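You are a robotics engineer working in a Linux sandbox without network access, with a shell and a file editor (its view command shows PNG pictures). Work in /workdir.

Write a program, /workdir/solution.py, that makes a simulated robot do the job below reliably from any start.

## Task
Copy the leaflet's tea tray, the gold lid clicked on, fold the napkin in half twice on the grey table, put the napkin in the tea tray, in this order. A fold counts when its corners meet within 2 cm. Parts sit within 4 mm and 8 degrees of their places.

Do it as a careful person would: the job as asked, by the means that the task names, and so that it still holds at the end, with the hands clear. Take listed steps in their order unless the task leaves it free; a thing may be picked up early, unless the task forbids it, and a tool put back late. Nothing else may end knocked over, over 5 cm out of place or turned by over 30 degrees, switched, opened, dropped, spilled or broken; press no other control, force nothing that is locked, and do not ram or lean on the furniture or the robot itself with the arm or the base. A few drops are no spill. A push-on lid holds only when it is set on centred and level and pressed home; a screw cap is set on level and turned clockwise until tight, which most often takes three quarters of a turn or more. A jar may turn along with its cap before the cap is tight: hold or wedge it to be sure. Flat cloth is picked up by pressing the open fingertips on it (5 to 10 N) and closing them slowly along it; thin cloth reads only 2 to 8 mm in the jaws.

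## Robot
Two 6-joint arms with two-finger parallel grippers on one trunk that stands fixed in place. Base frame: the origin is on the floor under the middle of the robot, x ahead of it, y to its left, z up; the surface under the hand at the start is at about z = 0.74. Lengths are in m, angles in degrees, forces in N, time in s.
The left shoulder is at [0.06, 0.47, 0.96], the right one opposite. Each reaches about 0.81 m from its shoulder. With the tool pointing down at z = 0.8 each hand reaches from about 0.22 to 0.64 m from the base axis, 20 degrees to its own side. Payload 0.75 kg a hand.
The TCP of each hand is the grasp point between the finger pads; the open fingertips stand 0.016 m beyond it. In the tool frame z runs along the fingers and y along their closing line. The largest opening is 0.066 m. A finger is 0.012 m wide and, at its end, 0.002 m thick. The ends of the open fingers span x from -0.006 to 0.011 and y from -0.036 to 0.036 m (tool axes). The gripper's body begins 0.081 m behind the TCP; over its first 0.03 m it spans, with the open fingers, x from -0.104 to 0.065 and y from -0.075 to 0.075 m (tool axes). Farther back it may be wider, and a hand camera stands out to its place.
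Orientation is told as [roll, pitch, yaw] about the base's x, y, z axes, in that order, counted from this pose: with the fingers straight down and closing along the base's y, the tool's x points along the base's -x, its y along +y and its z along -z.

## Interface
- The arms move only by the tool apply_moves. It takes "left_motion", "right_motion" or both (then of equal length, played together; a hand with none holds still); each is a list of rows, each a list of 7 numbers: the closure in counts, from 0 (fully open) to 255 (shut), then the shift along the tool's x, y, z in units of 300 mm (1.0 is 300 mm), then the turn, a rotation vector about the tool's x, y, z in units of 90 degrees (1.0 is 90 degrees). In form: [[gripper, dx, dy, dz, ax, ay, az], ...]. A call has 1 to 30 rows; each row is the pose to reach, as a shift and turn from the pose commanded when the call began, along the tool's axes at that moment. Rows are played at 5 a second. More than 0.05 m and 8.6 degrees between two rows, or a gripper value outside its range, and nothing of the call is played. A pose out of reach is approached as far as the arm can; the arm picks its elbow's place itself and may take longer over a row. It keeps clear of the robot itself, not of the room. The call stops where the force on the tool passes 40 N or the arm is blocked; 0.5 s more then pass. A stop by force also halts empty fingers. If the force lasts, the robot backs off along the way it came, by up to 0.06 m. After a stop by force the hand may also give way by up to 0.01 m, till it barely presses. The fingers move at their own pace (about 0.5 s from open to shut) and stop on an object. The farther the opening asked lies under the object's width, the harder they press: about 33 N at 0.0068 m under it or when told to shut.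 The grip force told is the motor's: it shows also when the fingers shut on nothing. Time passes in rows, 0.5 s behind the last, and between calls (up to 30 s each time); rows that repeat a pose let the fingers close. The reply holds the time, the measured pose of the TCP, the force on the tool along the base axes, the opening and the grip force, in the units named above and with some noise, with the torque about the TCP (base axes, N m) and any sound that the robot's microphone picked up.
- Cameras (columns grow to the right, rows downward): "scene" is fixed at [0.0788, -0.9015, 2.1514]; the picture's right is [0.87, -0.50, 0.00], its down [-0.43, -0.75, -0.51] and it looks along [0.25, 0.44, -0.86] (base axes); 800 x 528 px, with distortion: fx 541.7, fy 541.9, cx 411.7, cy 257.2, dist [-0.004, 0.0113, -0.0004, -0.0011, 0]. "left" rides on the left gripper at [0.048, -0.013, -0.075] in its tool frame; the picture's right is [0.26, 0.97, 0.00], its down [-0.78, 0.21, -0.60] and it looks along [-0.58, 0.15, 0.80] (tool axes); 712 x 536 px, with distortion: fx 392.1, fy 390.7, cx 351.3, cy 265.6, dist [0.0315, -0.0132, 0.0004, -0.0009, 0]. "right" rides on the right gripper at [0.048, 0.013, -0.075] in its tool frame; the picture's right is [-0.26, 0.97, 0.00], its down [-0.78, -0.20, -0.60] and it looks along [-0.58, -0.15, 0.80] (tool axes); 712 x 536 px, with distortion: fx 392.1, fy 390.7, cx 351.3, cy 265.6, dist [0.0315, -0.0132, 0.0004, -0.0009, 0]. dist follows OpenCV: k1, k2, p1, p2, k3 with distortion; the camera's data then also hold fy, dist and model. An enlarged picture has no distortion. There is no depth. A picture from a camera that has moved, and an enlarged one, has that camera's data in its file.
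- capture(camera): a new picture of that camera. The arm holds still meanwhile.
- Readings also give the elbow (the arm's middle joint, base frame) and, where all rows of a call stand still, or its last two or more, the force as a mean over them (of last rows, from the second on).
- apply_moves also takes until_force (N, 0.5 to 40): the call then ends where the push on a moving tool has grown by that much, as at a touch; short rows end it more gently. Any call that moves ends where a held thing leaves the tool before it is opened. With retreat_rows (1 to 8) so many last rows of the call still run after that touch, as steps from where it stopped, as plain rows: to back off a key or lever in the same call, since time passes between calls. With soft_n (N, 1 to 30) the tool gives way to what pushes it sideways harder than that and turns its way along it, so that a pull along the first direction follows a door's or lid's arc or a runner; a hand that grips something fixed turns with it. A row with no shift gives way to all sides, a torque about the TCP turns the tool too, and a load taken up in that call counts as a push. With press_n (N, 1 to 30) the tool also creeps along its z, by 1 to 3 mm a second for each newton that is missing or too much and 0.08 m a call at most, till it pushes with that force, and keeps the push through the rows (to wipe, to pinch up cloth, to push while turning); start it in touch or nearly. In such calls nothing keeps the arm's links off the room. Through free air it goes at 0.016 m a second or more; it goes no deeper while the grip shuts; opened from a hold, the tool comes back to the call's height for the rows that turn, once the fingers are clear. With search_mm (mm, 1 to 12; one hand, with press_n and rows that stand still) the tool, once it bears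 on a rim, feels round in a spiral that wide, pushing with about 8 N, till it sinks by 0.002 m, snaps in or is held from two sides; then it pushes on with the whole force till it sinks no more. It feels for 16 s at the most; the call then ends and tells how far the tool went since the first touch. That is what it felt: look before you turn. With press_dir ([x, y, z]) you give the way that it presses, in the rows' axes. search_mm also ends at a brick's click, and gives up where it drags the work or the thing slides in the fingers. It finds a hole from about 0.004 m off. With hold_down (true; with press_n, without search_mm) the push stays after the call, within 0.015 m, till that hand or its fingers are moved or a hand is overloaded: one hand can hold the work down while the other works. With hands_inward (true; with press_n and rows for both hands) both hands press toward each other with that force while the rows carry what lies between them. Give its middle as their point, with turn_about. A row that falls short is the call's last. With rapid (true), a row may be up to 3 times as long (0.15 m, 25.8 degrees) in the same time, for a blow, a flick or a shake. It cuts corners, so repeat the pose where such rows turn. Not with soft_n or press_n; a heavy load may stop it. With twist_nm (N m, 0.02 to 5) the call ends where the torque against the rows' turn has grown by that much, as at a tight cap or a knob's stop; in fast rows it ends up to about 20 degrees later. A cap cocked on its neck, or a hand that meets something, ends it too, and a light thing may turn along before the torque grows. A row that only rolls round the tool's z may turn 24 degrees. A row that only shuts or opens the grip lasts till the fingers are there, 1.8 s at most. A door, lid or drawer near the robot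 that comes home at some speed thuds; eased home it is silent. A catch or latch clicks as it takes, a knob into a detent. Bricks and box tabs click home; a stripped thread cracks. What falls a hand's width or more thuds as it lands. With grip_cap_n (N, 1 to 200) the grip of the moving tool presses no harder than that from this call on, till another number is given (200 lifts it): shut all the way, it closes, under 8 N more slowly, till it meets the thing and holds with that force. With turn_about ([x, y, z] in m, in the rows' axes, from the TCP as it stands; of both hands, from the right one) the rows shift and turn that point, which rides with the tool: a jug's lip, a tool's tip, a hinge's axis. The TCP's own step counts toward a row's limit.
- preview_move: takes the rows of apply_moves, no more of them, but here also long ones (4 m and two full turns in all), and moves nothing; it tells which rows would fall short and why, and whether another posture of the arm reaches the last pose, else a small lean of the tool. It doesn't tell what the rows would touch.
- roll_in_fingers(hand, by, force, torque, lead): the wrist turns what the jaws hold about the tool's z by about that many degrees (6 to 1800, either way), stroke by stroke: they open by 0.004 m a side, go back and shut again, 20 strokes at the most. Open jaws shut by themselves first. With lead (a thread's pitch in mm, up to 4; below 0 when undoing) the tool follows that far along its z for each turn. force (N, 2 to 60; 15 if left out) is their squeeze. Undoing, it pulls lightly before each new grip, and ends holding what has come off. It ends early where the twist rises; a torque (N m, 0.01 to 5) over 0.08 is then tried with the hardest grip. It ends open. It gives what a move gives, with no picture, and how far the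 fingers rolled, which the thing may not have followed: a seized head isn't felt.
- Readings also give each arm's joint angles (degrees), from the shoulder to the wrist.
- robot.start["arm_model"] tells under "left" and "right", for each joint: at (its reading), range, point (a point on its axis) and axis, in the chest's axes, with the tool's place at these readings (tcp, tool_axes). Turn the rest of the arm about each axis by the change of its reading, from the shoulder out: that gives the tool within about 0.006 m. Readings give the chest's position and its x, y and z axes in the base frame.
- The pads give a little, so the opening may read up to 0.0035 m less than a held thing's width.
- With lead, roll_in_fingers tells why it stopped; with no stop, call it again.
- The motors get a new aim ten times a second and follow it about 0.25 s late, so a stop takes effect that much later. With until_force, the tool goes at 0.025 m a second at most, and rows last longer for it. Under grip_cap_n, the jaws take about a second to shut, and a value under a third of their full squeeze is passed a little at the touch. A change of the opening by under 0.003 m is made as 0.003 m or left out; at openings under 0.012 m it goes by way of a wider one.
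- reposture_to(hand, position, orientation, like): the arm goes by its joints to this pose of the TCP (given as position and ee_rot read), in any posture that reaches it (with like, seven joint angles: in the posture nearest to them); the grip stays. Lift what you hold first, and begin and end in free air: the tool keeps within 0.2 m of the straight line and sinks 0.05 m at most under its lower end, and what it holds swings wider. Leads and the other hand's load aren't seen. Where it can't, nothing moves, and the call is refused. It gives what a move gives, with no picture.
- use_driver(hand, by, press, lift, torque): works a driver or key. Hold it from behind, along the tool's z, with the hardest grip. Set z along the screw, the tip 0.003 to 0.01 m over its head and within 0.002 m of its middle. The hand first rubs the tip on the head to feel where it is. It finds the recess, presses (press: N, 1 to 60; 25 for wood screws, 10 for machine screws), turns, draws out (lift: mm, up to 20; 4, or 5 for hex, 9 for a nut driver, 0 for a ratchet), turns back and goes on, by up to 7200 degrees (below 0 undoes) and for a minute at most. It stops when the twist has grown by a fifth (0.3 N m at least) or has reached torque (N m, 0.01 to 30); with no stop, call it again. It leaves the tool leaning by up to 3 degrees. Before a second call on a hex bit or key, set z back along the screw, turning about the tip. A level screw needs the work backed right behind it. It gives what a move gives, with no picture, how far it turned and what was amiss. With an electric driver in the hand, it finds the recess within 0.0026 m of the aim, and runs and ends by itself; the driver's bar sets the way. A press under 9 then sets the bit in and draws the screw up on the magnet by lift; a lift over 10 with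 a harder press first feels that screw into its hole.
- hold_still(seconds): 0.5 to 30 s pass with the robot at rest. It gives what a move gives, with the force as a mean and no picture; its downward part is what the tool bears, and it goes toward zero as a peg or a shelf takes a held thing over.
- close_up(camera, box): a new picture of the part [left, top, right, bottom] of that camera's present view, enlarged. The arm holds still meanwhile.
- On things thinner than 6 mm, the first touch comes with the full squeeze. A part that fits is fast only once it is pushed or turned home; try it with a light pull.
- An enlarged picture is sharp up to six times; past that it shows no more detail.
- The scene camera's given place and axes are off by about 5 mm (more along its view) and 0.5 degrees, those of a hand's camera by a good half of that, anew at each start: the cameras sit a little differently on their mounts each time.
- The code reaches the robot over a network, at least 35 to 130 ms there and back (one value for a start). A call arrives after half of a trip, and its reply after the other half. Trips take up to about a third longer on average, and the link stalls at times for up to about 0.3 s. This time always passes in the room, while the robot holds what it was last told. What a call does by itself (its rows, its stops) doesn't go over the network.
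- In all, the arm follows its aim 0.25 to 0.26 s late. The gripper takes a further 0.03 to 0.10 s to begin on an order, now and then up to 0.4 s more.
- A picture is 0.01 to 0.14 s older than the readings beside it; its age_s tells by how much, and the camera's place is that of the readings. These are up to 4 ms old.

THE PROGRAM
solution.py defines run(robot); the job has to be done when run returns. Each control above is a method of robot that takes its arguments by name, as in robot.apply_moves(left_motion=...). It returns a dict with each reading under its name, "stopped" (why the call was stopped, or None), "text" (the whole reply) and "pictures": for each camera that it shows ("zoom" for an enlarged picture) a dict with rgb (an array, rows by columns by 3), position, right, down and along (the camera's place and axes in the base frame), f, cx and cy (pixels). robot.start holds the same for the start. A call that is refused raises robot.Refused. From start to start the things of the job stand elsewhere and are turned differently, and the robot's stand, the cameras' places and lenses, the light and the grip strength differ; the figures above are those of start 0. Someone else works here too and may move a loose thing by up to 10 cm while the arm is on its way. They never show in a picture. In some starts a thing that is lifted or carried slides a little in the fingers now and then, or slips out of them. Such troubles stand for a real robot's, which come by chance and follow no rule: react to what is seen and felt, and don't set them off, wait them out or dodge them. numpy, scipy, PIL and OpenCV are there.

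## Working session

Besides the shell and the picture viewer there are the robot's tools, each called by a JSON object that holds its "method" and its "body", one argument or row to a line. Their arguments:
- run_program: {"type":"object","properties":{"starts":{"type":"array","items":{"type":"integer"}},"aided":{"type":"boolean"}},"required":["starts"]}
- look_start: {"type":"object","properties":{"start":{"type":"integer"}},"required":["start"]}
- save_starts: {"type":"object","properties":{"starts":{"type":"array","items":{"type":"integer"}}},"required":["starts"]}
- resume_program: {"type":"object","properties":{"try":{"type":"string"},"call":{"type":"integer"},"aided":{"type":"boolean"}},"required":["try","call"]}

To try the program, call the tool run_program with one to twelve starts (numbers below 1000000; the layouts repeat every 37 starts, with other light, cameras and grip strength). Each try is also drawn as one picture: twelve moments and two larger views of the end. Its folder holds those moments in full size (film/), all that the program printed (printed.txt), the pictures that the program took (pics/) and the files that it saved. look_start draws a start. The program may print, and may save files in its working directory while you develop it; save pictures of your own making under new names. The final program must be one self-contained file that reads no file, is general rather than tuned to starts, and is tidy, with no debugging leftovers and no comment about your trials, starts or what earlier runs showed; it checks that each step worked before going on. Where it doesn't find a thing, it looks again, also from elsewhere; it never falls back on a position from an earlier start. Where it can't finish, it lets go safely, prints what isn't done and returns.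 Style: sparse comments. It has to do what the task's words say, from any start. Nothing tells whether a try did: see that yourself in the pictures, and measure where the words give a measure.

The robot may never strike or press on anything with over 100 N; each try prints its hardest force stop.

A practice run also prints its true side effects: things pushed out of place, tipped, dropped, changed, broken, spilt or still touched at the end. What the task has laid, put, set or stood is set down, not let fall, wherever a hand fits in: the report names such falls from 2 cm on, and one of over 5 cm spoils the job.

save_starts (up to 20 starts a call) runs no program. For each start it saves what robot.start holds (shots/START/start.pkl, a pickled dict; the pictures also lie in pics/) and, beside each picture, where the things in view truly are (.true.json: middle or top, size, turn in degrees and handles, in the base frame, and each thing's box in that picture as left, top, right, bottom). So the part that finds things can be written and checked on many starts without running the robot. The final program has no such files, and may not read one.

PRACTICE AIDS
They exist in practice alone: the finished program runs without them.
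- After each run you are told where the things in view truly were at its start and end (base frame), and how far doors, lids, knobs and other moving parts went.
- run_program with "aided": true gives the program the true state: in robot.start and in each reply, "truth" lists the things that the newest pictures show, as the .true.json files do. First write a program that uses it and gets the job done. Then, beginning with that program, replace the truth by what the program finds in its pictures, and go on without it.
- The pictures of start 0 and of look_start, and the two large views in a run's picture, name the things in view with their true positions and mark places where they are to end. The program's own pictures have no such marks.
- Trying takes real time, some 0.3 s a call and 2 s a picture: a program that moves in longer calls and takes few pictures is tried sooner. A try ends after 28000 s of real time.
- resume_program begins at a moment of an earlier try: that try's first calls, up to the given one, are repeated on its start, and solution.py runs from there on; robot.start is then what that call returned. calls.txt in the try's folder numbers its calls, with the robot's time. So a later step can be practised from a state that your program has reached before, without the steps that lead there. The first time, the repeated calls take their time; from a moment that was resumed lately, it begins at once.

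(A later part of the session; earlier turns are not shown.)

```bash
cd /workdir && for s in 49 86 123 160 197 234 271 12; do echo == $s; grep -E 'PINCH|FOLD|after|low corner|SHORT|STOP' runs/018_start$s/log.txt | cut -c1-190; done
```

```text
== 49
[38 67] PINCH right e 22 roll 0.0+0 op 50 F 7 | d 66 z 748 roll -0.1 | open 0.0022 [[-4, -27, -41]]
[39 67] PINCH left e 22 roll 0.0+0 op 50 F 7 | d 71 z 744 roll 0.6 | open 0.002 [[-19, 18, 5]]
[44 77]   low corner right [310. -61.] off [0. 0.] unseen False
[45 77]   low corner left [300. 204.] off [-10. -57.] unseen True
[60 98] FOLD GAPS [[-44, 1, -3], [-73, -18, 0], [19, -321, -3], [-10, -340, 0]] open 0.56 top 0.759
[69 111] PINCH right e 22 roll 0.0+0 op 50 F 7 | d 64 z 748 roll 0.2 | open 0.0026 [[5, -22, -27]]
[70 111] PINCH left e 22 roll 0.0+0 op 50 F 7 | d 74 z 745 roll 0.6 | open 0.0022 [[-18, 29, -16], [-82, 32, -60]]
[83 125] after GAPS [[-45, -6, -1], [-88, -19, 0], [21, -321, -1], [-22, -334, 0]] open 0.55 top 0.76
[93 140] PINCH right e 22 roll 0.0+0 op 50 F 14 | d 70 z 748 roll 0.8 | open 0.0022 [[9, -23, -29]]
[94 140] PINCH left e 22 roll 0.0+0 op 50 F 14 | d 73 z 745 roll 0.4 | open 0.0024 [[-6, 32, -5], [-95, 33, -60]]
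[107 153] after GAPS [[-55, -3, -4], [-89, -7, -1], [24, -327, -3], [-10, -331, 0]] open 0.51 top 0.767
[119 170] PINCH right e 22 roll 0.0+0 op 60 F 20 | d 80 z 749 roll 2.2 | open 0.0022 [[9, -18, -33]]
[120 170] PINCH left e 22 roll 0.0+0 op 60 F 20 | d 80 z 745 roll 0.6 | open 0.0037 [[-12, 13, 9], [-71, 48, -60]]
[133 184] after GAPS [[-44, 16, -10], [-91, 17, -1], [-2, -323, -9], [-49, -322, 0]] open 0.48 top 0.764
== 86
[40 67] PINCH right e 22 roll 0.0+0 op 46 F 7 | d 65 z 742 roll 1.2 | open 0.002 [[-23, -29, -25]]
[41 67] PINCH left e 22 roll 0.0+0 op 46 F 7 | d 68 z 743 roll 0.2 | open 0.002 [[1, 19, -34]]
[46 77]   low corner right [310. -63.] off [0. 0.] unseen False
[47 77]   low corner left [310. 263.] off [0. 0.] unseen False
[62 98] FOLD GAPS [[-12, -6, -1], [7, -39, -6], [5, -298, 5], [24, -331, 0]] open 0.47 top 0.771
[73 114] PINCH right e 22 roll 0.0+0 op 50 F 14 | d 69 z 743 roll 0.9 | open 0.0034 [[-20, -5, -25], [-10, -41, -31]]
[74 114] PINCH left e 22 roll 0.0+0 op 50 F 14 | d 68 z 743 roll 0.4 | open 0.0024 [[-11, 25, -5], [-24, 31, -6]]
[87 129] after GAPS [[-6, 4, -7], [12, -34, -11], [7, -298, 4], [25, -336, 0]] open 0.39 top 0.779
[97 144] PINCH right e 22 roll 0.0+0 op 60 F 7 | d 81 z 743 roll 1.8 | open 0.0085 [[-26, -2, -23], [-30, -29, -47]]
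[98 144] PINCH left e 22 roll 0.0+0 op 60 F 7 | d 74 z 744 roll -0.2 | open 0.0034 [[-12, 21, -7], [-16, 28, -24]]
[111 159] after GAPS [[-17, -5, -5], [82, -32, -13], [24, -282, 8], [123, -309, 0]] open 0.35 top 0.781
[122 175] PINCH right e 10 roll 0.0+0 op 50 F 20 | d 65 z 743 roll 2.9 | open 0.0031 [[-45, 1, -61], [-19, -31, -44]]
[123 175] PINCH left e 10 roll 0.0+0 op 50 F 20 | d 62 z 743 roll 1.1 | open 0.0082 [[-4, 23, 0], [-7, 24, -13]]
[136 189] after GAPS [[-5, -22, 0], [57, -53, 0], [52, -269, 0], [114, -300, 0]] open 0.31 top 0.78
== 123
[41 70] PINCH right e 14 roll 0.0+0 op 50 F 7 | d 55 z 742 roll 0.2 | open 0.0021 [[-6, -21, -19]]
[42 70] PINCH left e 14 roll 0.0+0 op 50 F 7 | d 61 z 742 roll 0.1 | open 0.002 [[-3, 20, -16]]
[47 81]   low corner right [310. -66.] off [0. 0.] unseen False
[48 81]   low corner left [310. 266.] off [0. 0.] unseen False
[63 101] FOLD GAPS [[-49, -2, 0], [-49, -5, -1], [-9, -335, 1], [-9, -338, 0]] open 0.59 top 0.759
[73 115] PINCH right e -5 roll 2.5+5 op 55 F 10 | d 53 z 744 roll 8.6 | open 0.002 [[-8, -23, 8], [-71, -45, -60]]
[74 115] PINCH left e -5 roll 2.5+5 op 55 F 10 | d 46 z 743 roll 7.7 | open 0.0014 [[-4, 18, -5], [-60, 21, -61]]
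[87 129] after GAPS [[-76, -9, 0], [-40, -7, -10], [-45, -333, 10], [-9, -331, 0]] open 0.56 top 0.759
[95 141] PINCH right e -5 roll 2.5+5 op 55 F 10 | d 45 z 745 roll 7.8 | open 0.0021 [[-7, -20, -3], [-74, -47, -61]]
[96 141] PINCH left e -5 roll 2.5+5 op 55 F 10 | d 46 z 743 roll 7.5 | open 0.0022 [[1, -4, 12], [-73, 12, -61]]
[109 155] after GAPS [[-92, -6, -14], [-44, -17, -1], [-37, -317, -13], [11, -328, 0]] open 0.55 top 0.759
[117 167] PINCH right e -5 roll 2.5+0 op 55 F 7 | d 42 z 743 roll 2.5 | open 0.002 [[-6, -19, -2], [-84, -26, -60]]
[118 167] PINCH left e -5 roll 2.5+0 op 55 F 7 | d 43 z 743 roll 2.1 | open 0.0022 [[4, 17, 24], [-18, 1, -61]]
[131 180] after GAPS [[-38, -14, -5], [-57, -7, -1], [-26, -326, -4], [-45, -319, 0]] open 0.53 top 0.762
== 160
[44 78] PINCH right e 30 roll 0.0+0 op 50 F 7 | d 79 z 743 roll 1.4 | open 0.0 [[-94, -21, -61]]
[45 78] PINCH left e 30 roll 0.0+0 op 50 F 7 | d 79 z 743 roll 0.2 | open 0.0022 [[-12, 21, -28]]
[50 88]   low corner right [310. -59.] off [0. 0.] unseen False
[51 88]   low corner left [310. 259.] off [0. 0.] unseen False
[66 107] FOLD GAPS [[-47, -64, -12], [207, -88, 0], [-70, -43, -15], [184, -67, -3]] open 0.33 top 0.782
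[74 120] PINCH right e 22 roll 0.0+0 op 60 F 10 | d 76 z 741 roll -0.5 | open 0.0 []
[75 120] PINCH left e 22 roll 0.0+0 op 60 F 10 | d 75 z 744 roll -0.2 | open 0.0032 [[-15, 11, -7], [-63, -56, -51]]
[88 134] after GAPS [[-22, -67, 2], [214, -60, 1], [-95, -52, -11], [141, -45, -12]] open 0.31 top 0.785
[99 149] PINCH right e 22 roll 0.0+0 op 50 F 4 | d 76 z 741 roll 0.5 | open 0.0 []
[100 149] PINCH left e 22 roll 0.0+0 op 50 F 4 | d 70 z 744 roll -0.3 | open 0.0032 [[0, 6, -3], [-62, -44, -50]]
[113 162] after GAPS [[-47, -72, 18], [209, -85, 0], [-104, -46, -1], [152, -59, -19]] open 0.32 top 0.788
[123 176] PINCH right e 22 roll 0.0+0 op 66 F 14 | d 81 z 741 roll 0.1 | open 0.0 []
[124 176] PINCH left e 22 roll 0.0+0 op 66 F 14 | d 82 z 743 roll 0.3 | open 0.0036 [[1, 8, 0], [-101, 6, -60], [-57, -49, -26]]
== 197
[37 62] PINCH right e 8 roll 0.0+0 op 50 F 7 | d 49 z 742 roll -0.1 | open 0.0022 [[-4, -21, -19]]
[38 62] PINCH left e 8 roll 0.0+0 op 50 F 7 | d 51 z 743 roll -0.1 | open 0.0019 [[5, 18, -5]]
[43 73]   low corner right [310. -67.] off [0. 0.] unseen False
[44 73]   low corner left [310. 267.] off [0. 0.] unseen False
[59 93] FOLD GAPS [[-30, -4, 0], [-22, -9, -1], [-16, -335, 1], [-8, -340, 0]] open 0.52 top 0.762
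[69 107] PINCH right e 8 roll 0.0+0 op 50 F 7 | d 53 z 743 roll 0.4 | open 0.0022 [[-15, -24, -10], [-27, -39, -12]]
[70 107] PINCH left e 8 roll 0.0+0 op 50 F 7 | d 61 z 744 roll 1.5 | open 0.0022 [[2, 20, -13], [-83, 6, -60]]
[83 121] after GAPS [[-32, -16, 0], [-22, -8, -3], [-10, -330, 3], [0, -322, 0]] open 0.52 top 0.759
[92 135] PINCH right e 8 roll 0.0+0 op 50 F 14 | d 50 z 743 roll 0.6 | open 0.0031 [[-15, -23, -11], [-16, -32, -44]]
[93 135] PINCH left e 8 roll 0.0+0 op 50 F 14 | d 56 z 743 roll 0.6 | open 0.0025 [[6, 38, -1], [-11, 0, -17]]
[106 149] after GAPS [[-46, -20, 0], [-22, -3, -4], [-30, -332, 4], [-6, -315, 0]] open 0.47 top 0.767
[116 163] PINCH right e 8 roll 0.0+0 op 60 F 10 | d 66 z 743 roll 1.0 | open 0.0105 [[-22, -25, -12], [-22, -39, -42]]
[117 163] PINCH left e 8 roll 0.0+0 op 60 F 10 | d 67 z 743 roll -0.0 | open 0.0031 [[15, 26, 28], [-9, 18, -15]]
[130 177] after GAPS [[-41, -10, 2], [6, -5, -5], [-32, -325, 5], [15, -320, -2]] open 0.45 top 0.769
== 234
[40 64] PINCH right e 22 roll 0.0+0 op 50 F 7 | d 67 z 742 roll 0.6 | open 0.0022 [[-4, -23, -35]]
[41 64] PINCH left e 22 roll 0.0+0 op 50 F 7 | d 67 z 743 roll 0.2 | open 0.0022 [[0, 17, -26]]
[46 74]   low corner right [310. -64.] off [0. 0.] unseen False
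[47 74]   low corner left [310. 264.] off [0. 0.] unseen False
[59 87] FOLD GAPS [[-29, 4, -1], [-33, -17, -1], [5, -322, 0], [1, -343, 0]] open 0.51 top 0.775
[71 103] PINCH right e 22 roll 0.0+0 op 50 F 20 | d 76 z 743 roll 2.1 | open 0.0022 [[0, -20, 14], [-20, -30, -11]]
[72 103] PINCH left e 22 roll 0.0+0 op 50 F 20 | d 71 z 743 roll 1.2 | open 0.0019 [[-9, 31, -23], [-60, 20, -61]]
[85 117] after GAPS [[-30, -12, 0], [-45, -13, -4], [68, -314, 9], [53, -315, 5]] open 0.49 top 0.769
[94 130] PINCH right e 22 roll 0.0+0 op 50 F 10 | d 64 z 742 roll 0.1 | open 0.0022 [[0, -8, -1], [-17, -18, 11]]
[95 130] PINCH left e 22 roll 0.0+0 op 50 F 10 | d 73 z 743 roll 0.4 | open 0.0024 [[-26, 33, -2]]
[108 143] after GAPS [[-59, -46, 0], [-57, -33, -17], [84, -298, 17], [86, -285, 0]] open 0.49 top 0.771
[116 156] PINCH right e 22 roll 0.0+0 op 50 F 4 | d 63 z 742 roll -0.3 | open 0.0022 [[68, 0, -28], [-6, -38, -2]]
[117 156] PINCH left e 22 roll 0.0+0 op 50 F 4 | d 64 z 743 roll -0.2 | open 0.0029 [[-24, 24, -14], [-62, -16, -61]]
[130 169] after GAPS [[13, -32, -7], [-83, -37, -19], [125, -290, 12], [29, -295, 0]] open 0.36 top 0.773
== 271
[39 65] PINCH right e 8 roll 0.0+0 op 50 F 7 | d 52 z 742 roll 0.6 | open 0.0022 [[-4, -21, -17]]
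[40 65] PINCH left e 8 roll 0.0+0 op 50 F 7 | d 58 z 743 roll 1.1 | open 0.002 [[1, 22, -17]]
[45 75]   low corner right [310. -61.] off [0. 0.] unseen False
[46 75]   low corner left [310. 261.] off [0. 0.] unseen False
[58 89] FOLD GAPS [[-25, -2, -2], [-6, -12, -1], [-17, -333, -1], [2, -343, 0]] open 0.52 top 0.77
[70 105] PINCH right e -5 roll 2.5+5 op 60 F 10 | d 63 z 747 roll 8.9 | open 0.0028 [[-2, -25, 4], [-9, -33, 3]]
[71 105] PINCH left e -5 roll 2.5+5 op 60 F 10 | d 54 z 742 roll 7.3 | open 0.0084 [[0, 20, 25], [0, 12, -1]]
[84 119] after GAPS [[-21, -10, -5], [2, -12, -1], [-7, -330, -4], [16, -332, 0]] open 0.49 top 0.759
[90 126]    call 90 STOPPED stopped in row 6 (left hand): the force on the tool passed its limit at 41 N (the readings are from after the stop); the commanded pose is now the measured one
[91 128]    call 91 STOPPED stopped in row 7 (right hand): the force on the tool passed its limit at 42 N (the readings are from after the stop); the commanded pose is now the measured one
[92 129]    call 92 STOPPED stopped in row 5 (left hand): the force on the tool passed its limit at 40 N (the readings are from after the stop); the commanded pose is now the measured one
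[98 137] PINCH right e -5 roll 2.5+5 op 50 F 14 | d 27 z 742 roll 4.5 | open 0.0025 [[-2, -6, 11], [-3, -24, -2]]
[99 137] PINCH left e -5 roll 2.5+5 op 50 F 14 | d 28 z 743 roll 3.1 | open 0.0028 [[4, 32, 17], [1, 19, 0]]
[112 151] after GAPS [[-8, -11, -10], [-17, -15, -2], [46, -319, -8], [37, -323, 0]] open 0.46 top 0.76
[121 164] PINCH right e 8 roll 0.0+0 op 50 F 10 | d 50 z 742 roll 0.2 | open 0.0022 [[-2, -11, 1], [-29, -35, 5]]
[122 164] PINCH left e 8 roll 0.0+0 op 50 F 10 | d 62 z 744 roll 1.7 | open 0.0017 [[-23, 36, -5]]
[135 178] after GAPS [[-54, -38, -3], [-42, -22, 8], [88, -318, 4], [100, -302, 15]] open 0.49 top 0.766
== 12
[41 67] PINCH right e 22 roll 0.0+0 op 55 F 7 | d 73 z 742 roll 1.0 | open 0.002 [[-10, -27, -35]]
[42 67] PINCH left e 22 roll 0.0+0 op 55 F 7 | d 75 z 743 roll 0.7 | open 0.002 [[-6, 19, -32]]
[47 78]   low corner right [310. -64.] off [0. 0.] unseen False
[48 78]   low corner left [310. 264.] off [0. 0.] unseen False
[63 98] FOLD GAPS [[-59, -10, 0], [-35, -15, -1], [-6, -328, 1], [18, -333, 0]] open 0.52 top 0.769
[72 112] PINCH right e 22 roll 0.0+0 op 55 F 10 | d 73 z 743 roll 0.2 | open 0.0038 [[-11, -27, -33], [-37, -52, -61]]
[73 112] PINCH left e 22 roll 0.0+0 op 55 F 10 | d 78 z 744 roll 0.5 | open 0.0017 [[-8, 20, -27]]
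[86 126] after GAPS [[-65, -23, -1], [-4, -28, -7], [-9, -326, 6], [52, -331, 0]] open 0.5 top 0.765
[94 139] PINCH right e 22 roll 0.0+0 op 55 F 10 | d 71 z 743 roll 0.2 | open 0.0029 [[-34, -27, -11], [-6, -53, -58]]
[95 139] PINCH left e 22 roll 0.0+0 op 55 F 10 | d 69 z 743 roll -0.0 | open 0.0032 [[-17, 14, -21]]
[108 154] after GAPS [[-80, -46, -3], [43, -38, -22], [-16, -310, 20], [107, -302, 1]] open 0.41 top 0.769
[118 168] PINCH right e 22 roll 0.0+0 op 55 F 10 | d 71 z 743 roll 0.8 | open 0.0023 [[-33, -10, -16], [-29, -46, -62]]
[119 168] PINCH left e 22 roll 0.0+0 op 55 F 10 | d 75 z 743 roll 0.3 | open 0.0032 [[-11, 15, 13]]
[132 182] after GAPS [[-96, -54, -16], [38, -41, -3], [-25, -304, -4], [109, -291, 9]] open 0.42 top 0.776
```

```bash
cd /workdir && python dev/pk.py dev/n018.jpg 4 480 - 018_49:61:z 018_86:63:z 018_123:64:z 018_197:60:z 018_234:60:z 018_271:59:z 018_12:64:z 018_160:67:z && python dev/pk.py dev/n019.jpg 4 480 - 018_197:42-59:rl
```

```text
8
8
```

View /workdir/dev/n018.jpg

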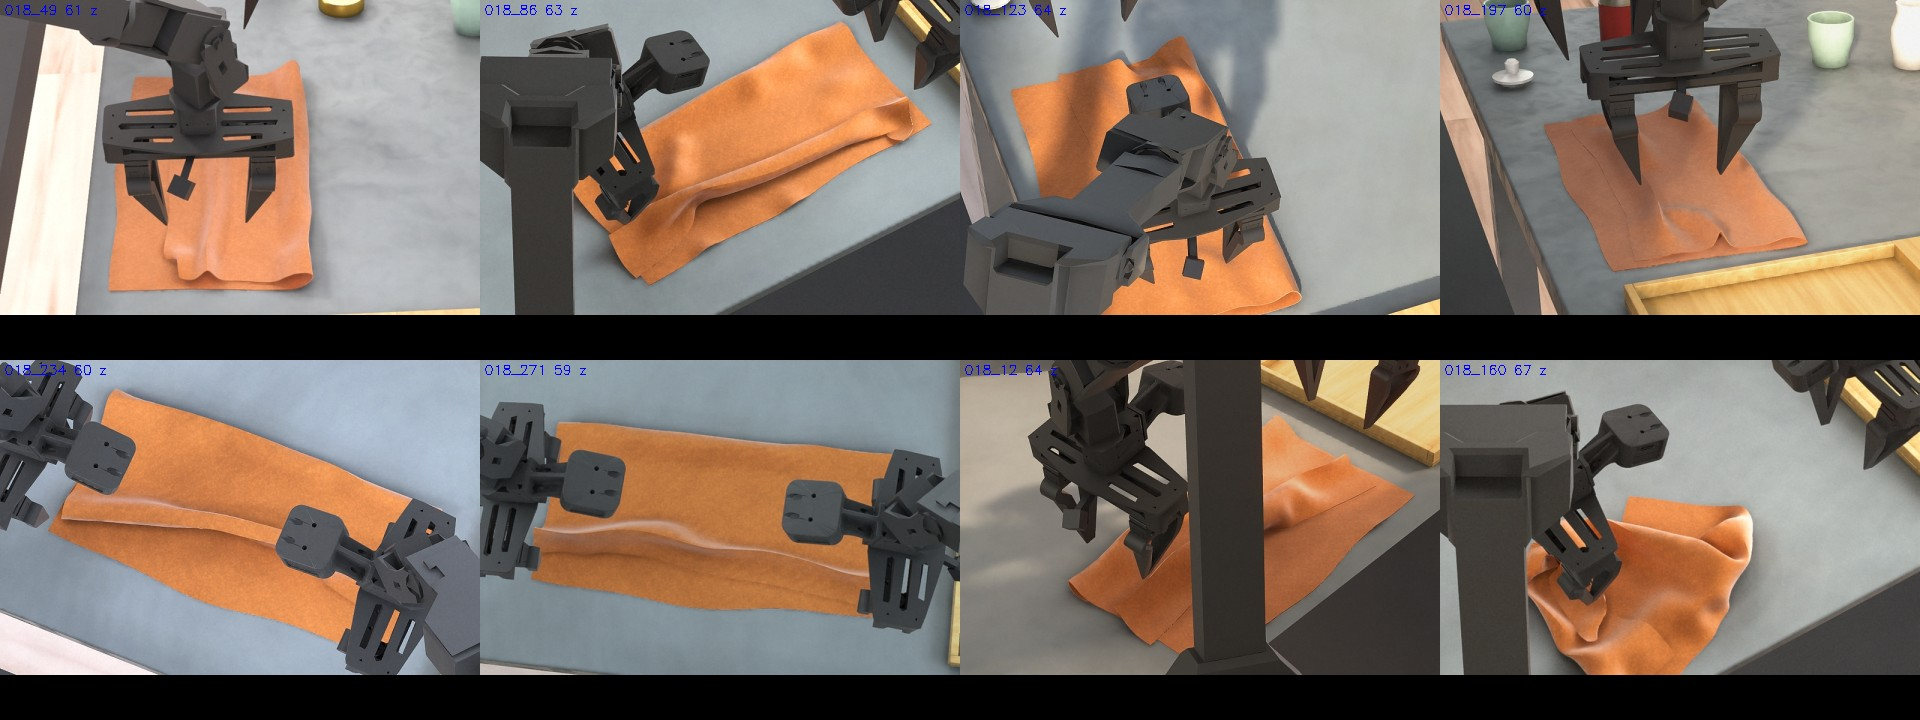

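View /workdir/dev/n019.jpg

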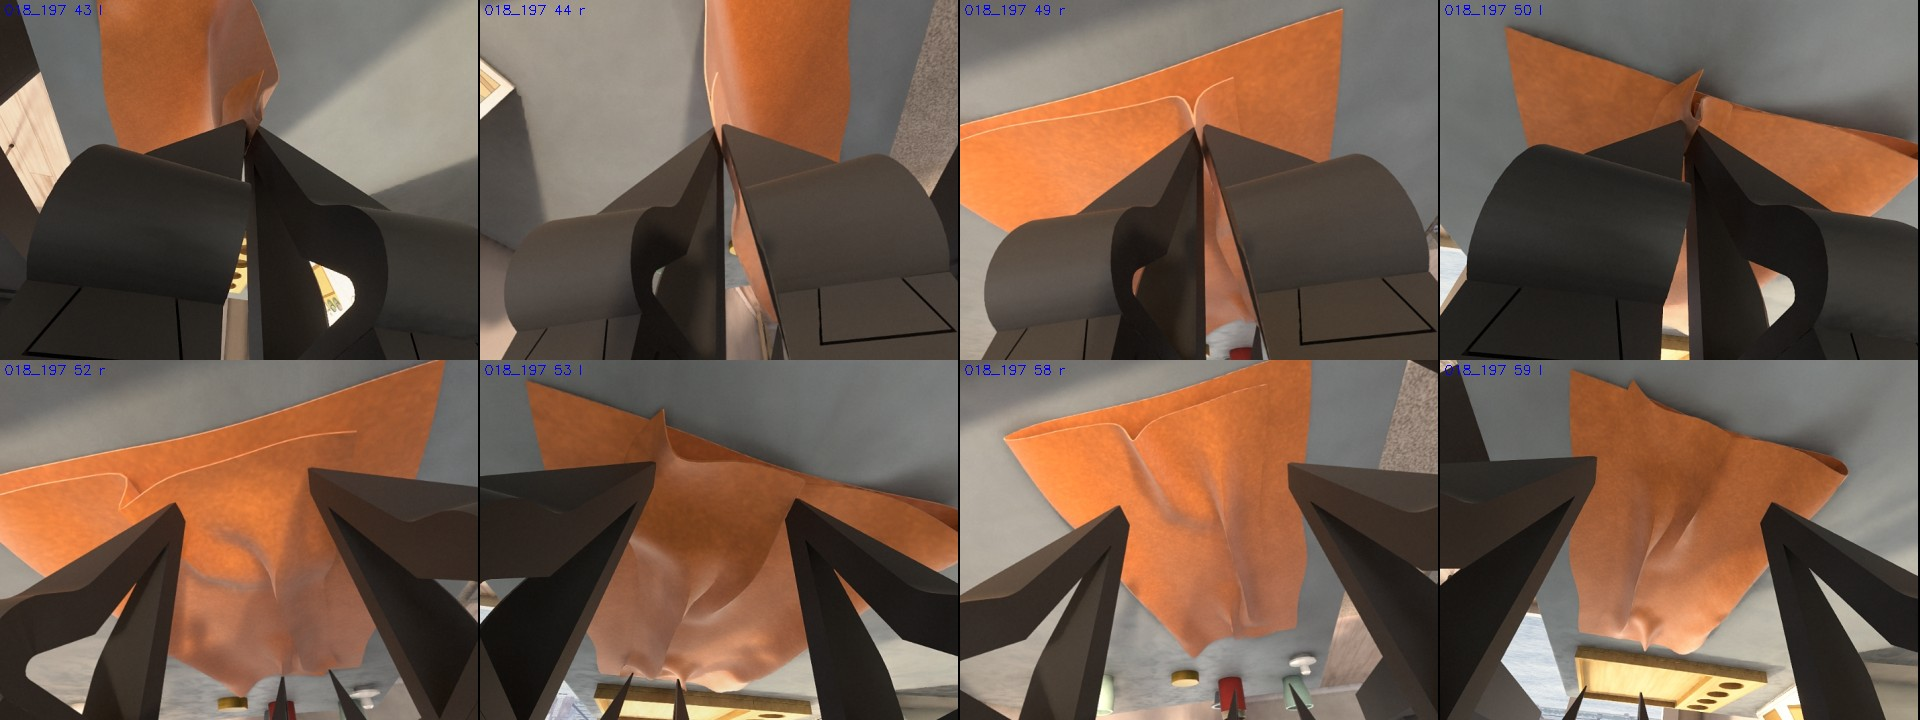

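```bash
cd /workdir && for s in 49 86 123 197 234 271 12; do echo == $s; grep -E 'truth|hang|look|down|unpinched|corner close' runs/018_start$s/log.txt | head -12 | cut -c1-170; done
```

```text
== 49
[25 44] truth [[283, 267, 741], [283, -77, 741], [624, -84, 741], [625, 260, 741]] 1.0 0.742 {}
[29 53] corner close [2. 8.]
[30 53] corner close [ 0. -2.]
[42 73] fold 1 hang [[275, 259, 1043], [295, -64, 995], [288, -76, 756], [317, 265, 759]] 0.11 1.046 {}
[45 77] fold 1 look [[415, 258, 922], [434, -66, 874], [302, -75, 741], [306, 268, 741]] 0.47 0.926 {}
[51 88]   down [[362, 265, 752], [380, -54, 741], [307, -75, 741], [312, 269, 741]] 0.52 0.759 {}
[53 93]   unpinched right tips [370.0, -39.0, 750.0] open 0.0524 F [5.0, 3.8, 7.0] roll -1.8
[54 93]   unpinched left tips [367.0, 237.0, 746.0] open 0.0521 F [5.1, -1.2, 7.5] roll 1.6
[54 93]   unpinched [[324, 265, 744], [343, -53, 741], [269, -71, 741], [276, 265, 741]] 0.56 0.76 {}
[59 98] corner close False
[60 98] corner close False
[74 116]   down [[361, 270, 741], [377, -52, 741], [288, -73, 741], [318, 268, 741]] 0.53 0.767 {}
== 86
[25 42] truth [[283, 267, 741], [283, -76, 741], [624, -83, 741], [624, 260, 741]] 1.0 0.742 {}
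[29 51] corner close [-2.  2.]
[30 51] corner close [-2.  0.]
[44 73] fold 1 hang [[297, 265, 1006], [271, -70, 1014], [321, -84, 770], [308, 259, 766]] 0.11 1.057 {}
[47 77] fold 1 look [[438, 262, 886], [411, -71, 896], [342, -85, 741], [334, 259, 741]] 0.37 0.939 {}
[53 89]   down [[351, 261, 742], [347, -60, 742], [341, -85, 741], [333, 255, 741]] 0.47 0.769 {}
[55 93]   unpinched right tips [368.0, -42.0, 744.0] open 0.049 F [4.8, 2.8, 7.0] roll -1.6
[56 93]   unpinched left tips [364.0, 239.0, 745.0] open 0.049 F [4.8, -0.5, 6.8] roll 1.7
[56 93]   unpinched [[309, 252, 742], [317, -44, 753], [318, -82, 741], [294, 245, 741]] 0.46 0.771 {}
[61 98] corner close False
[62 98] corner close [-22. -15.]
[78 119]   down [[347, 248, 756], [352, -48, 751], [349, -79, 741], [335, 258, 742]] 0.3 0.785 {}
== 123
[27 47] truth [[283, 267, 741], [283, -77, 741], [624, -84, 741], [625, 260, 741]] 1.0 0.742 {}
[31 56] corner close [-2.  2.]
[32 56] corner close [-2.  0.]
[45 76] fold 1 hang [[291, 268, 1028], [289, -67, 1022], [305, -75, 750], [309, 267, 755]] 0.1 1.057 {}
[48 81] fold 1 look [[431, 265, 909], [427, -65, 904], [287, -73, 741], [301, 268, 741]] 0.5 0.938 {}
[54 91]   down [[362, 267, 741], [354, -67, 742], [295, -75, 741], [303, 268, 741]] 0.55 0.763 {}
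[56 96]   unpinched right tips [362.0, -43.0, 744.0] open 0.0519 F [5.4, 2.5, 7.8] roll -2.0
[57 96]   unpinched left tips [359.0, 241.0, 744.0] open 0.0519 F [5.0, -1.1, 7.4] roll 1.9
[57 96]   unpinched [[321, 263, 742], [316, -65, 741], [265, -71, 741], [272, 262, 741]] 0.57 0.76 {}
[62 101] corner close False
[63 101] corner close False
[78 120]   down [[366, 265, 741], [351, -66, 763], [296, -79, 741], [314, 260, 741]] 0.54 0.763 {}
== 197
[25 41] truth [[283, 267, 741], [283, -76, 741], [624, -83, 741], [624, 260, 741]] 1.0 0.742 {}
[29 50] corner close [-2.  2.]
[30 50] corner close [-4.  2.]
[41 68] fold 1 hang [[300, 268, 1045], [290, -69, 1033], [289, -78, 760], [309, 264, 762]] 0.09 1.067 {}
[44 73] fold 1 look [[440, 266, 926], [430, -68, 911], [314, -78, 741], [343, 253, 741]] 0.44 0.946 {}
[50 84]   down [[374, 267, 744], [351, -69, 742], [315, -80, 741], [311, 261, 741]] 0.52 0.766 {}
[52 88]   unpinched right tips [355.0, -45.0, 744.0] open 0.0515 F [4.0, 2.2, 6.6] roll -1.7
[53 88]   unpinched left tips [352.0, 243.0, 745.0] open 0.0527 F [4.6, -0.9, 8.2] roll 1.8
[53 88]   unpinched [[332, 262, 741], [312, -66, 745], [289, -77, 741], [294, 260, 741]] 0.51 0.762 {}
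[58 93] corner close False
[59 93] corner close False
[74 112]   down [[361, 266, 741], [349, -71, 749], [343, -81, 765], [304, 249, 741]] 0.49 0.768 {}
== 234
[25 40] truth [[283, 267, 741], [283, -77, 741], [624, -84, 741], [625, 260, 741]] 1.0 0.742 {}
[29 49] corner close [-2.  2.]
[30 49] corner close [0. 4.]
[44 70] fold 1 hang [[296, 264, 1010], [289, -68, 1000], [312, -80, 761], [316, 261, 763]] 0.11 1.051 {}
[47 74] fold 1 look [[437, 262, 890], [430, -67, 880], [322, -81, 741], [320, 261, 741]] 0.43 0.931 {}
[54 84]   unpinched right tips [377.0, -43.0, 775.0] open 0.066 F [-3.4, -3.9, 1.2] roll 15.0
[55 84]   unpinched left tips [377.0, 244.0, 774.0] open 0.0658 F [-2.2, 0.8, 0.5] roll -14.6
[55 84]   unpinched [[350, 258, 742], [355, -64, 742], [322, -81, 741], [321, 262, 741]] 0.51 0.775 {}
[58 87] corner close False
[59 87] corner close [ 8. -0.]
[76 107]   down [[353, 262, 743], [383, -64, 765], [359, -72, 755], [318, 247, 741]] 0.43 0.766 {}
[78 111]   unpinched right tips [371.0, -41.0, 743.0] open 0.0528 F [4.1, 1.7, 9.1] roll -2.3
== 271
[25 42] truth [[283, 267, 741], [283, -77, 741], [624, -84, 741], [625, 260, 741]] 1.0 0.742 {}
[29 51] corner close [-2.  2.]
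[30 51] corner close [-2.  2.]
[43 71] fold 1 hang [[296, 265, 1032], [289, -63, 1033], [313, -78, 760], [301, 264, 758]] 0.11 1.066 {}
[46 75] fold 1 look [[436, 263, 913], [429, -61, 912], [319, -76, 741], [315, 267, 741]] 0.43 0.945 {}
[53 86]   unpinched right tips [364.0, -39.0, 774.0] open 0.0658 F [0.2, -0.2, 0.6] roll 14.5
[54 86]   unpinched left tips [362.0, 241.0, 774.0] open 0.0661 F [-2.4, 1.3, 0.3] roll -14.8
[54 86]   unpinched [[342, 269, 743], [325, -64, 742], [319, -76, 741], [317, 267, 741]] 0.52 0.77 {}
[57 89] corner close False
[58 89] corner close False
[75 110]   down [[366, 262, 776], [361, -67, 755], [353, -74, 755], [365, 253, 749]] 0.4 0.776 {}
[77 114]   unpinched right tips [358.0, -39.0, 743.0] open 0.0616 F [9.3, 3.2, 9.9] roll -2.7
== 12
[25 41] truth [[283, 267, 741], [283, -77, 741], [624, -84, 741], [625, 260, 741]] 1.0 0.742 {}
[29 51] corner close [0. 2.]
[30 51] corner close [-2.  2.]
[45 73] fold 1 hang [[289, 266, 999], [284, -70, 995], [300, -78, 754], [311, 264, 758]] 0.09 1.045 {}
[48 78] fold 1 look [[429, 264, 879], [424, -70, 877], [304, -82, 741], [328, 252, 741]] 0.46 0.925 {}
[54 88]   down [[359, 264, 742], [352, -69, 742], [305, -83, 741], [300, 259, 741]] 0.52 0.769 {}
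[56 93]   unpinched right tips [372.0, -43.0, 744.0] open 0.058 F [5.5, 3.3, 7.6] roll -1.8
[57 93]   unpinched left tips [369.0, 240.0, 746.0] open 0.058 F [5.3, -1.0, 7.4] roll 1.9
[57 93]   unpinched [[310, 255, 741], [309, -65, 742], [273, -80, 741], [252, 245, 741]] 0.53 0.766 {}
[62 98] corner close False
[63 98] corner close False
[77 116]   down [[360, 263, 741], [352, -70, 742], [346, -95, 741], [291, 242, 741]] 0.44 0.77 {}
```

```bash
cd /workdir && ls runs | tr '\n' ' '; echo; cat dev/t_mid.py; echo ------; sed -n 1,60p dev/t_pinch.py
```

```text
002_start1 004_start1 005_start1 006_start12 006_start3 007_start16 007_start27 008_start1 008_start27 009_start12 009_start15 009_start16 009_start18 009_start2 009_start26 009_start7 009_start9 010_start1 010_start15 010_start2 010_start9 011_start1 011_start15 011_start2 012_start1 012_start15 012_start2 012_start27 013_start12 013_start23 013_start25 013_start6 014_start12 014_start23 014_start25 014_start6 016_start123 016_start160 016_start197 016_start234 016_start271 016_start49 016_start86 017_start12 017_start123 017_start160 017_start197 017_start234 017_start271 017_start49 017_start86 018_start12 018_start123 018_start160 018_start197 018_start234 018_start271 018_start49 018_start86 
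# opening 1, fold 2 mode, opening 2, force 2
VARIANT={6:(.05,'one',.066,8),12:(.066,'two',.066,8),23:(.05,'two',.05,10),25:(.066,'one',.066,14)}
def main(robot):
    b=prepare(robot); N=Napkin(b); R,L=b.right,b.left
    op,mode,op2,f2=VARIANT[which(robot)]
    c=N.survey([(.45,.1),(.45,-.1)]).corners(); LOG('corners',(c*1000).round().tolist()); nap(robot,'truth')
    u=unit(c[1]+c[2]-c[0]-c[3]); v=np.array([-u[1],u[0]]); hd=np.degrees(np.arctan2(u[1],u[0])); U,V=at(u,0),at(v,0)
    arms=[R,L]; S={R:1,L:-1}; C={R:c[:2],L:c[2:]}; AX={}; P={}
    b.park(L); b.park(R)
    for a in arms:
        s=S[a]; AX[a]=hand_axes(hd+s*90,15); a.open_to(.066)
        b.travel(a,(at(C[a].mean(0)-s*v*.0,.89)-hand_axes(hd+s*90,5)@PINCH,hand_axes(hd+s*90,5))); a.resync()
        P[a]=corners_from(N,a,C[a],c.mean(0)).mean(0)+s*v*.022
    def show(tag,arms,where):
        for a in arms: say(a,tag); a.look()
        zoom_at(robot,at(where,.78),.2); gaps(robot,tag)
    pinch(robot,P,AX,op,7); mid=(P[R]+P[L])/2; half=norm(P[L]-P[R])/2
    H=.1715-op/2
    go(arms,[{a:(at(P[a],.74+H/2),AX[a]) for a in arms}],.012); show('half',arms,mid)
    go(arms,[{a:(at(P[a],.74+H+.02),AX[a]) for a in arms}],.012); show('hang',arms,mid)
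    y0=max(.03,b.tray.place[1]+.15+.19); xe=.315
    pose=lambda x,z:{a:(np.array([x,y0-S[a]*half,.74+z]),hand_axes(S[a]*90,15)) for a in arms}
    go(arms,[pose(xe+H+.05,H+.02)],.012)
    go(arms,[pose(xe+H+.01,H-.01),pose(xe+H*.5,H*.5)],.01); show('laying',arms,(.4,y0))
    go(arms,[pose(xe,.012)],.01); show('laid',arms,(.4,y0))
    release(arms); go(arms,[pose(xe-.01,.05),pose(xe+.05,.14)],.012); show('free',arms,(.4,y0)); nap(robot,'fold 1')
    c=N.survey([(.38,y0+.1),(.38,y0-.1)]).corners(); LOG('corners',(c*1000).round().tolist())
    b.park(L); b.park(R); zoom_at(robot,(.38,y0,.75),.16)
    v=unit(c[2]+c[3]-c[0]-c[1]); u=np.array([v[1],-v[0]]); hd=np.degrees(np.arctan2(u[1],u[0])); mid=c.mean(0); w=(c[1]+c[2]-c[0]-c[3])@u/2; LOG('width',w)
    if w>.25: w=.17; mid=np.array([.385,y0])
    if mode=='one': arms=[R]; off={R:0}; lean={R:20}
    else: arms=[R,L]; off={R:-w/2+.022,L:w/2-.022}; lean={R:35,L:8}
    P={a:mid+u*off[a] for a in arms}; AX={a:hand_axes(hd,lean[a]) for a in arms}
    for a in arms: a.open_to(op2); b.travel(a,(at(P[a],.80)-AX[a]@PINCH,AX[a])); a.resync()
    pinch(robot,P,AX,op2,f2); H=.1715-op2/2
    go(arms,[{a:(at(P[a],.74+H/2),AX[a]) for a in arms}],.012); show('half',arms,mid)
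    go(arms,[{a:(at(P[a],.74+H+.02),AX[a]) for a in arms}],.012); show('hang',arms,mid)
    if mode=='one':
        ye=max(-.07,b.tray.place[1]+.15+.05); where=(mid[0],ye+.08)
        pose=lambda d,z:{R:(np.array([mid[0],ye+d,.74+z]),hand_axes(0,20) if d<.03 else turn([-(d-.03)*-3,0,0])@hand_axes(0,20))}
    else:
        where=(.41,.03)
        for t in (30,60,90):
            go(arms,[{a:(at(mid+(np.array([.41,.03])-mid)*t/90,.74+H+.02)+about_z(np.radians(t))@[off[a],0,0],hand_axes(t,lean[a]-(a is L)*t/4)) for a in arms}],.012)
        pose=lambda d,z:{a:(np.array([.325+d,.03+off[a],.74+z]),hand_axes(90,35 if a is R else -22)) for a in arms}
    go(arms,[pose(H+.05,H+.02)],.012)
    go(arms,[pose(H+.01,H-.01),pose(H*.5,H*.5)],.01); show('laying',arms,where)
    go(arms,[pose(0,.014)],.01); show('laid',arms,where)
    release(arms); go(arms,[pose(-.01,.05),pose(0,.12)],.012)
    b.park(R); b.park(L); zoom_at(robot,at(where,.75),.12); gaps(robot,'end'); nap(robot,'end')
    N.survey([where])
------
VARIANT={1:((.05,7,0,0,.012,.035),(.066,7,0,0,.012,.043)),
 27:((.035,7,0,0,.012,.028),(.05,10,0,90,.035,.012)),
 15:((.05,7,25,0,.012,.035),(.05,7,0,-45,.025,.025)),
 2:((.05,5,0,0,.03,.04),(.025,7,0,0,.012,.022))}
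def main(robot):
    b=prepare(robot); N=Napkin(b)
    PAR=VARIANT[which(robot)]
    c=N.survey([(.45,.1),(.45,-.1)]).corners(); LOG('corners',(c*1000).round().tolist()); nap(robot,'truth')
    u=unit(c[1]+c[2]-c[0]-c[3]); v=np.array([-u[1],u[0]]); hd=np.degrees(np.arctan2(u[1],u[0]))
    for arm,corner,s,(op,force,lean,turn_,iu,iv) in ((b.right,c[0],1,PAR[0]),(b.left,c[3],-1,PAR[1])):
        b.park(b.arms[arm is b.left])
        P=corner+iu*u+s*iv*v; ax=hand_axes(hd+s*turn_,lean)
        b.travel(arm,(at(P,.81)-ax@PINCH,ax)); arm.resync()
        f=N.see_corner(arm,corner,-u-s*v); LOG('corner close',f is not None and ((f-corner)*1000).round())
        if f is not None: P=P+f-corner
        N.pinch(arm,P,ax,op,force); say(arm,'pinched %s'%((op,force,lean,turn_,iu,iv),)); arm.look(); nap(robot,'pinched')
        arm.move((arm.pose()[0]+.05*UP+at(u,0)*.01,ax),step=.012); say(arm,'lifted'); arm.look(); zoom_at(robot,at(P,.77),.1); nap(robot,'lifted')
        arm.move((arm.pose()[0]-.04*UP-at(u,0)*.01,ax),step=.012); arm.set_opening(.05); arm.move((arm.pose()[0]+.05*UP,ax)); arm.resync(); arm.look(); nap(robot,'released')
```

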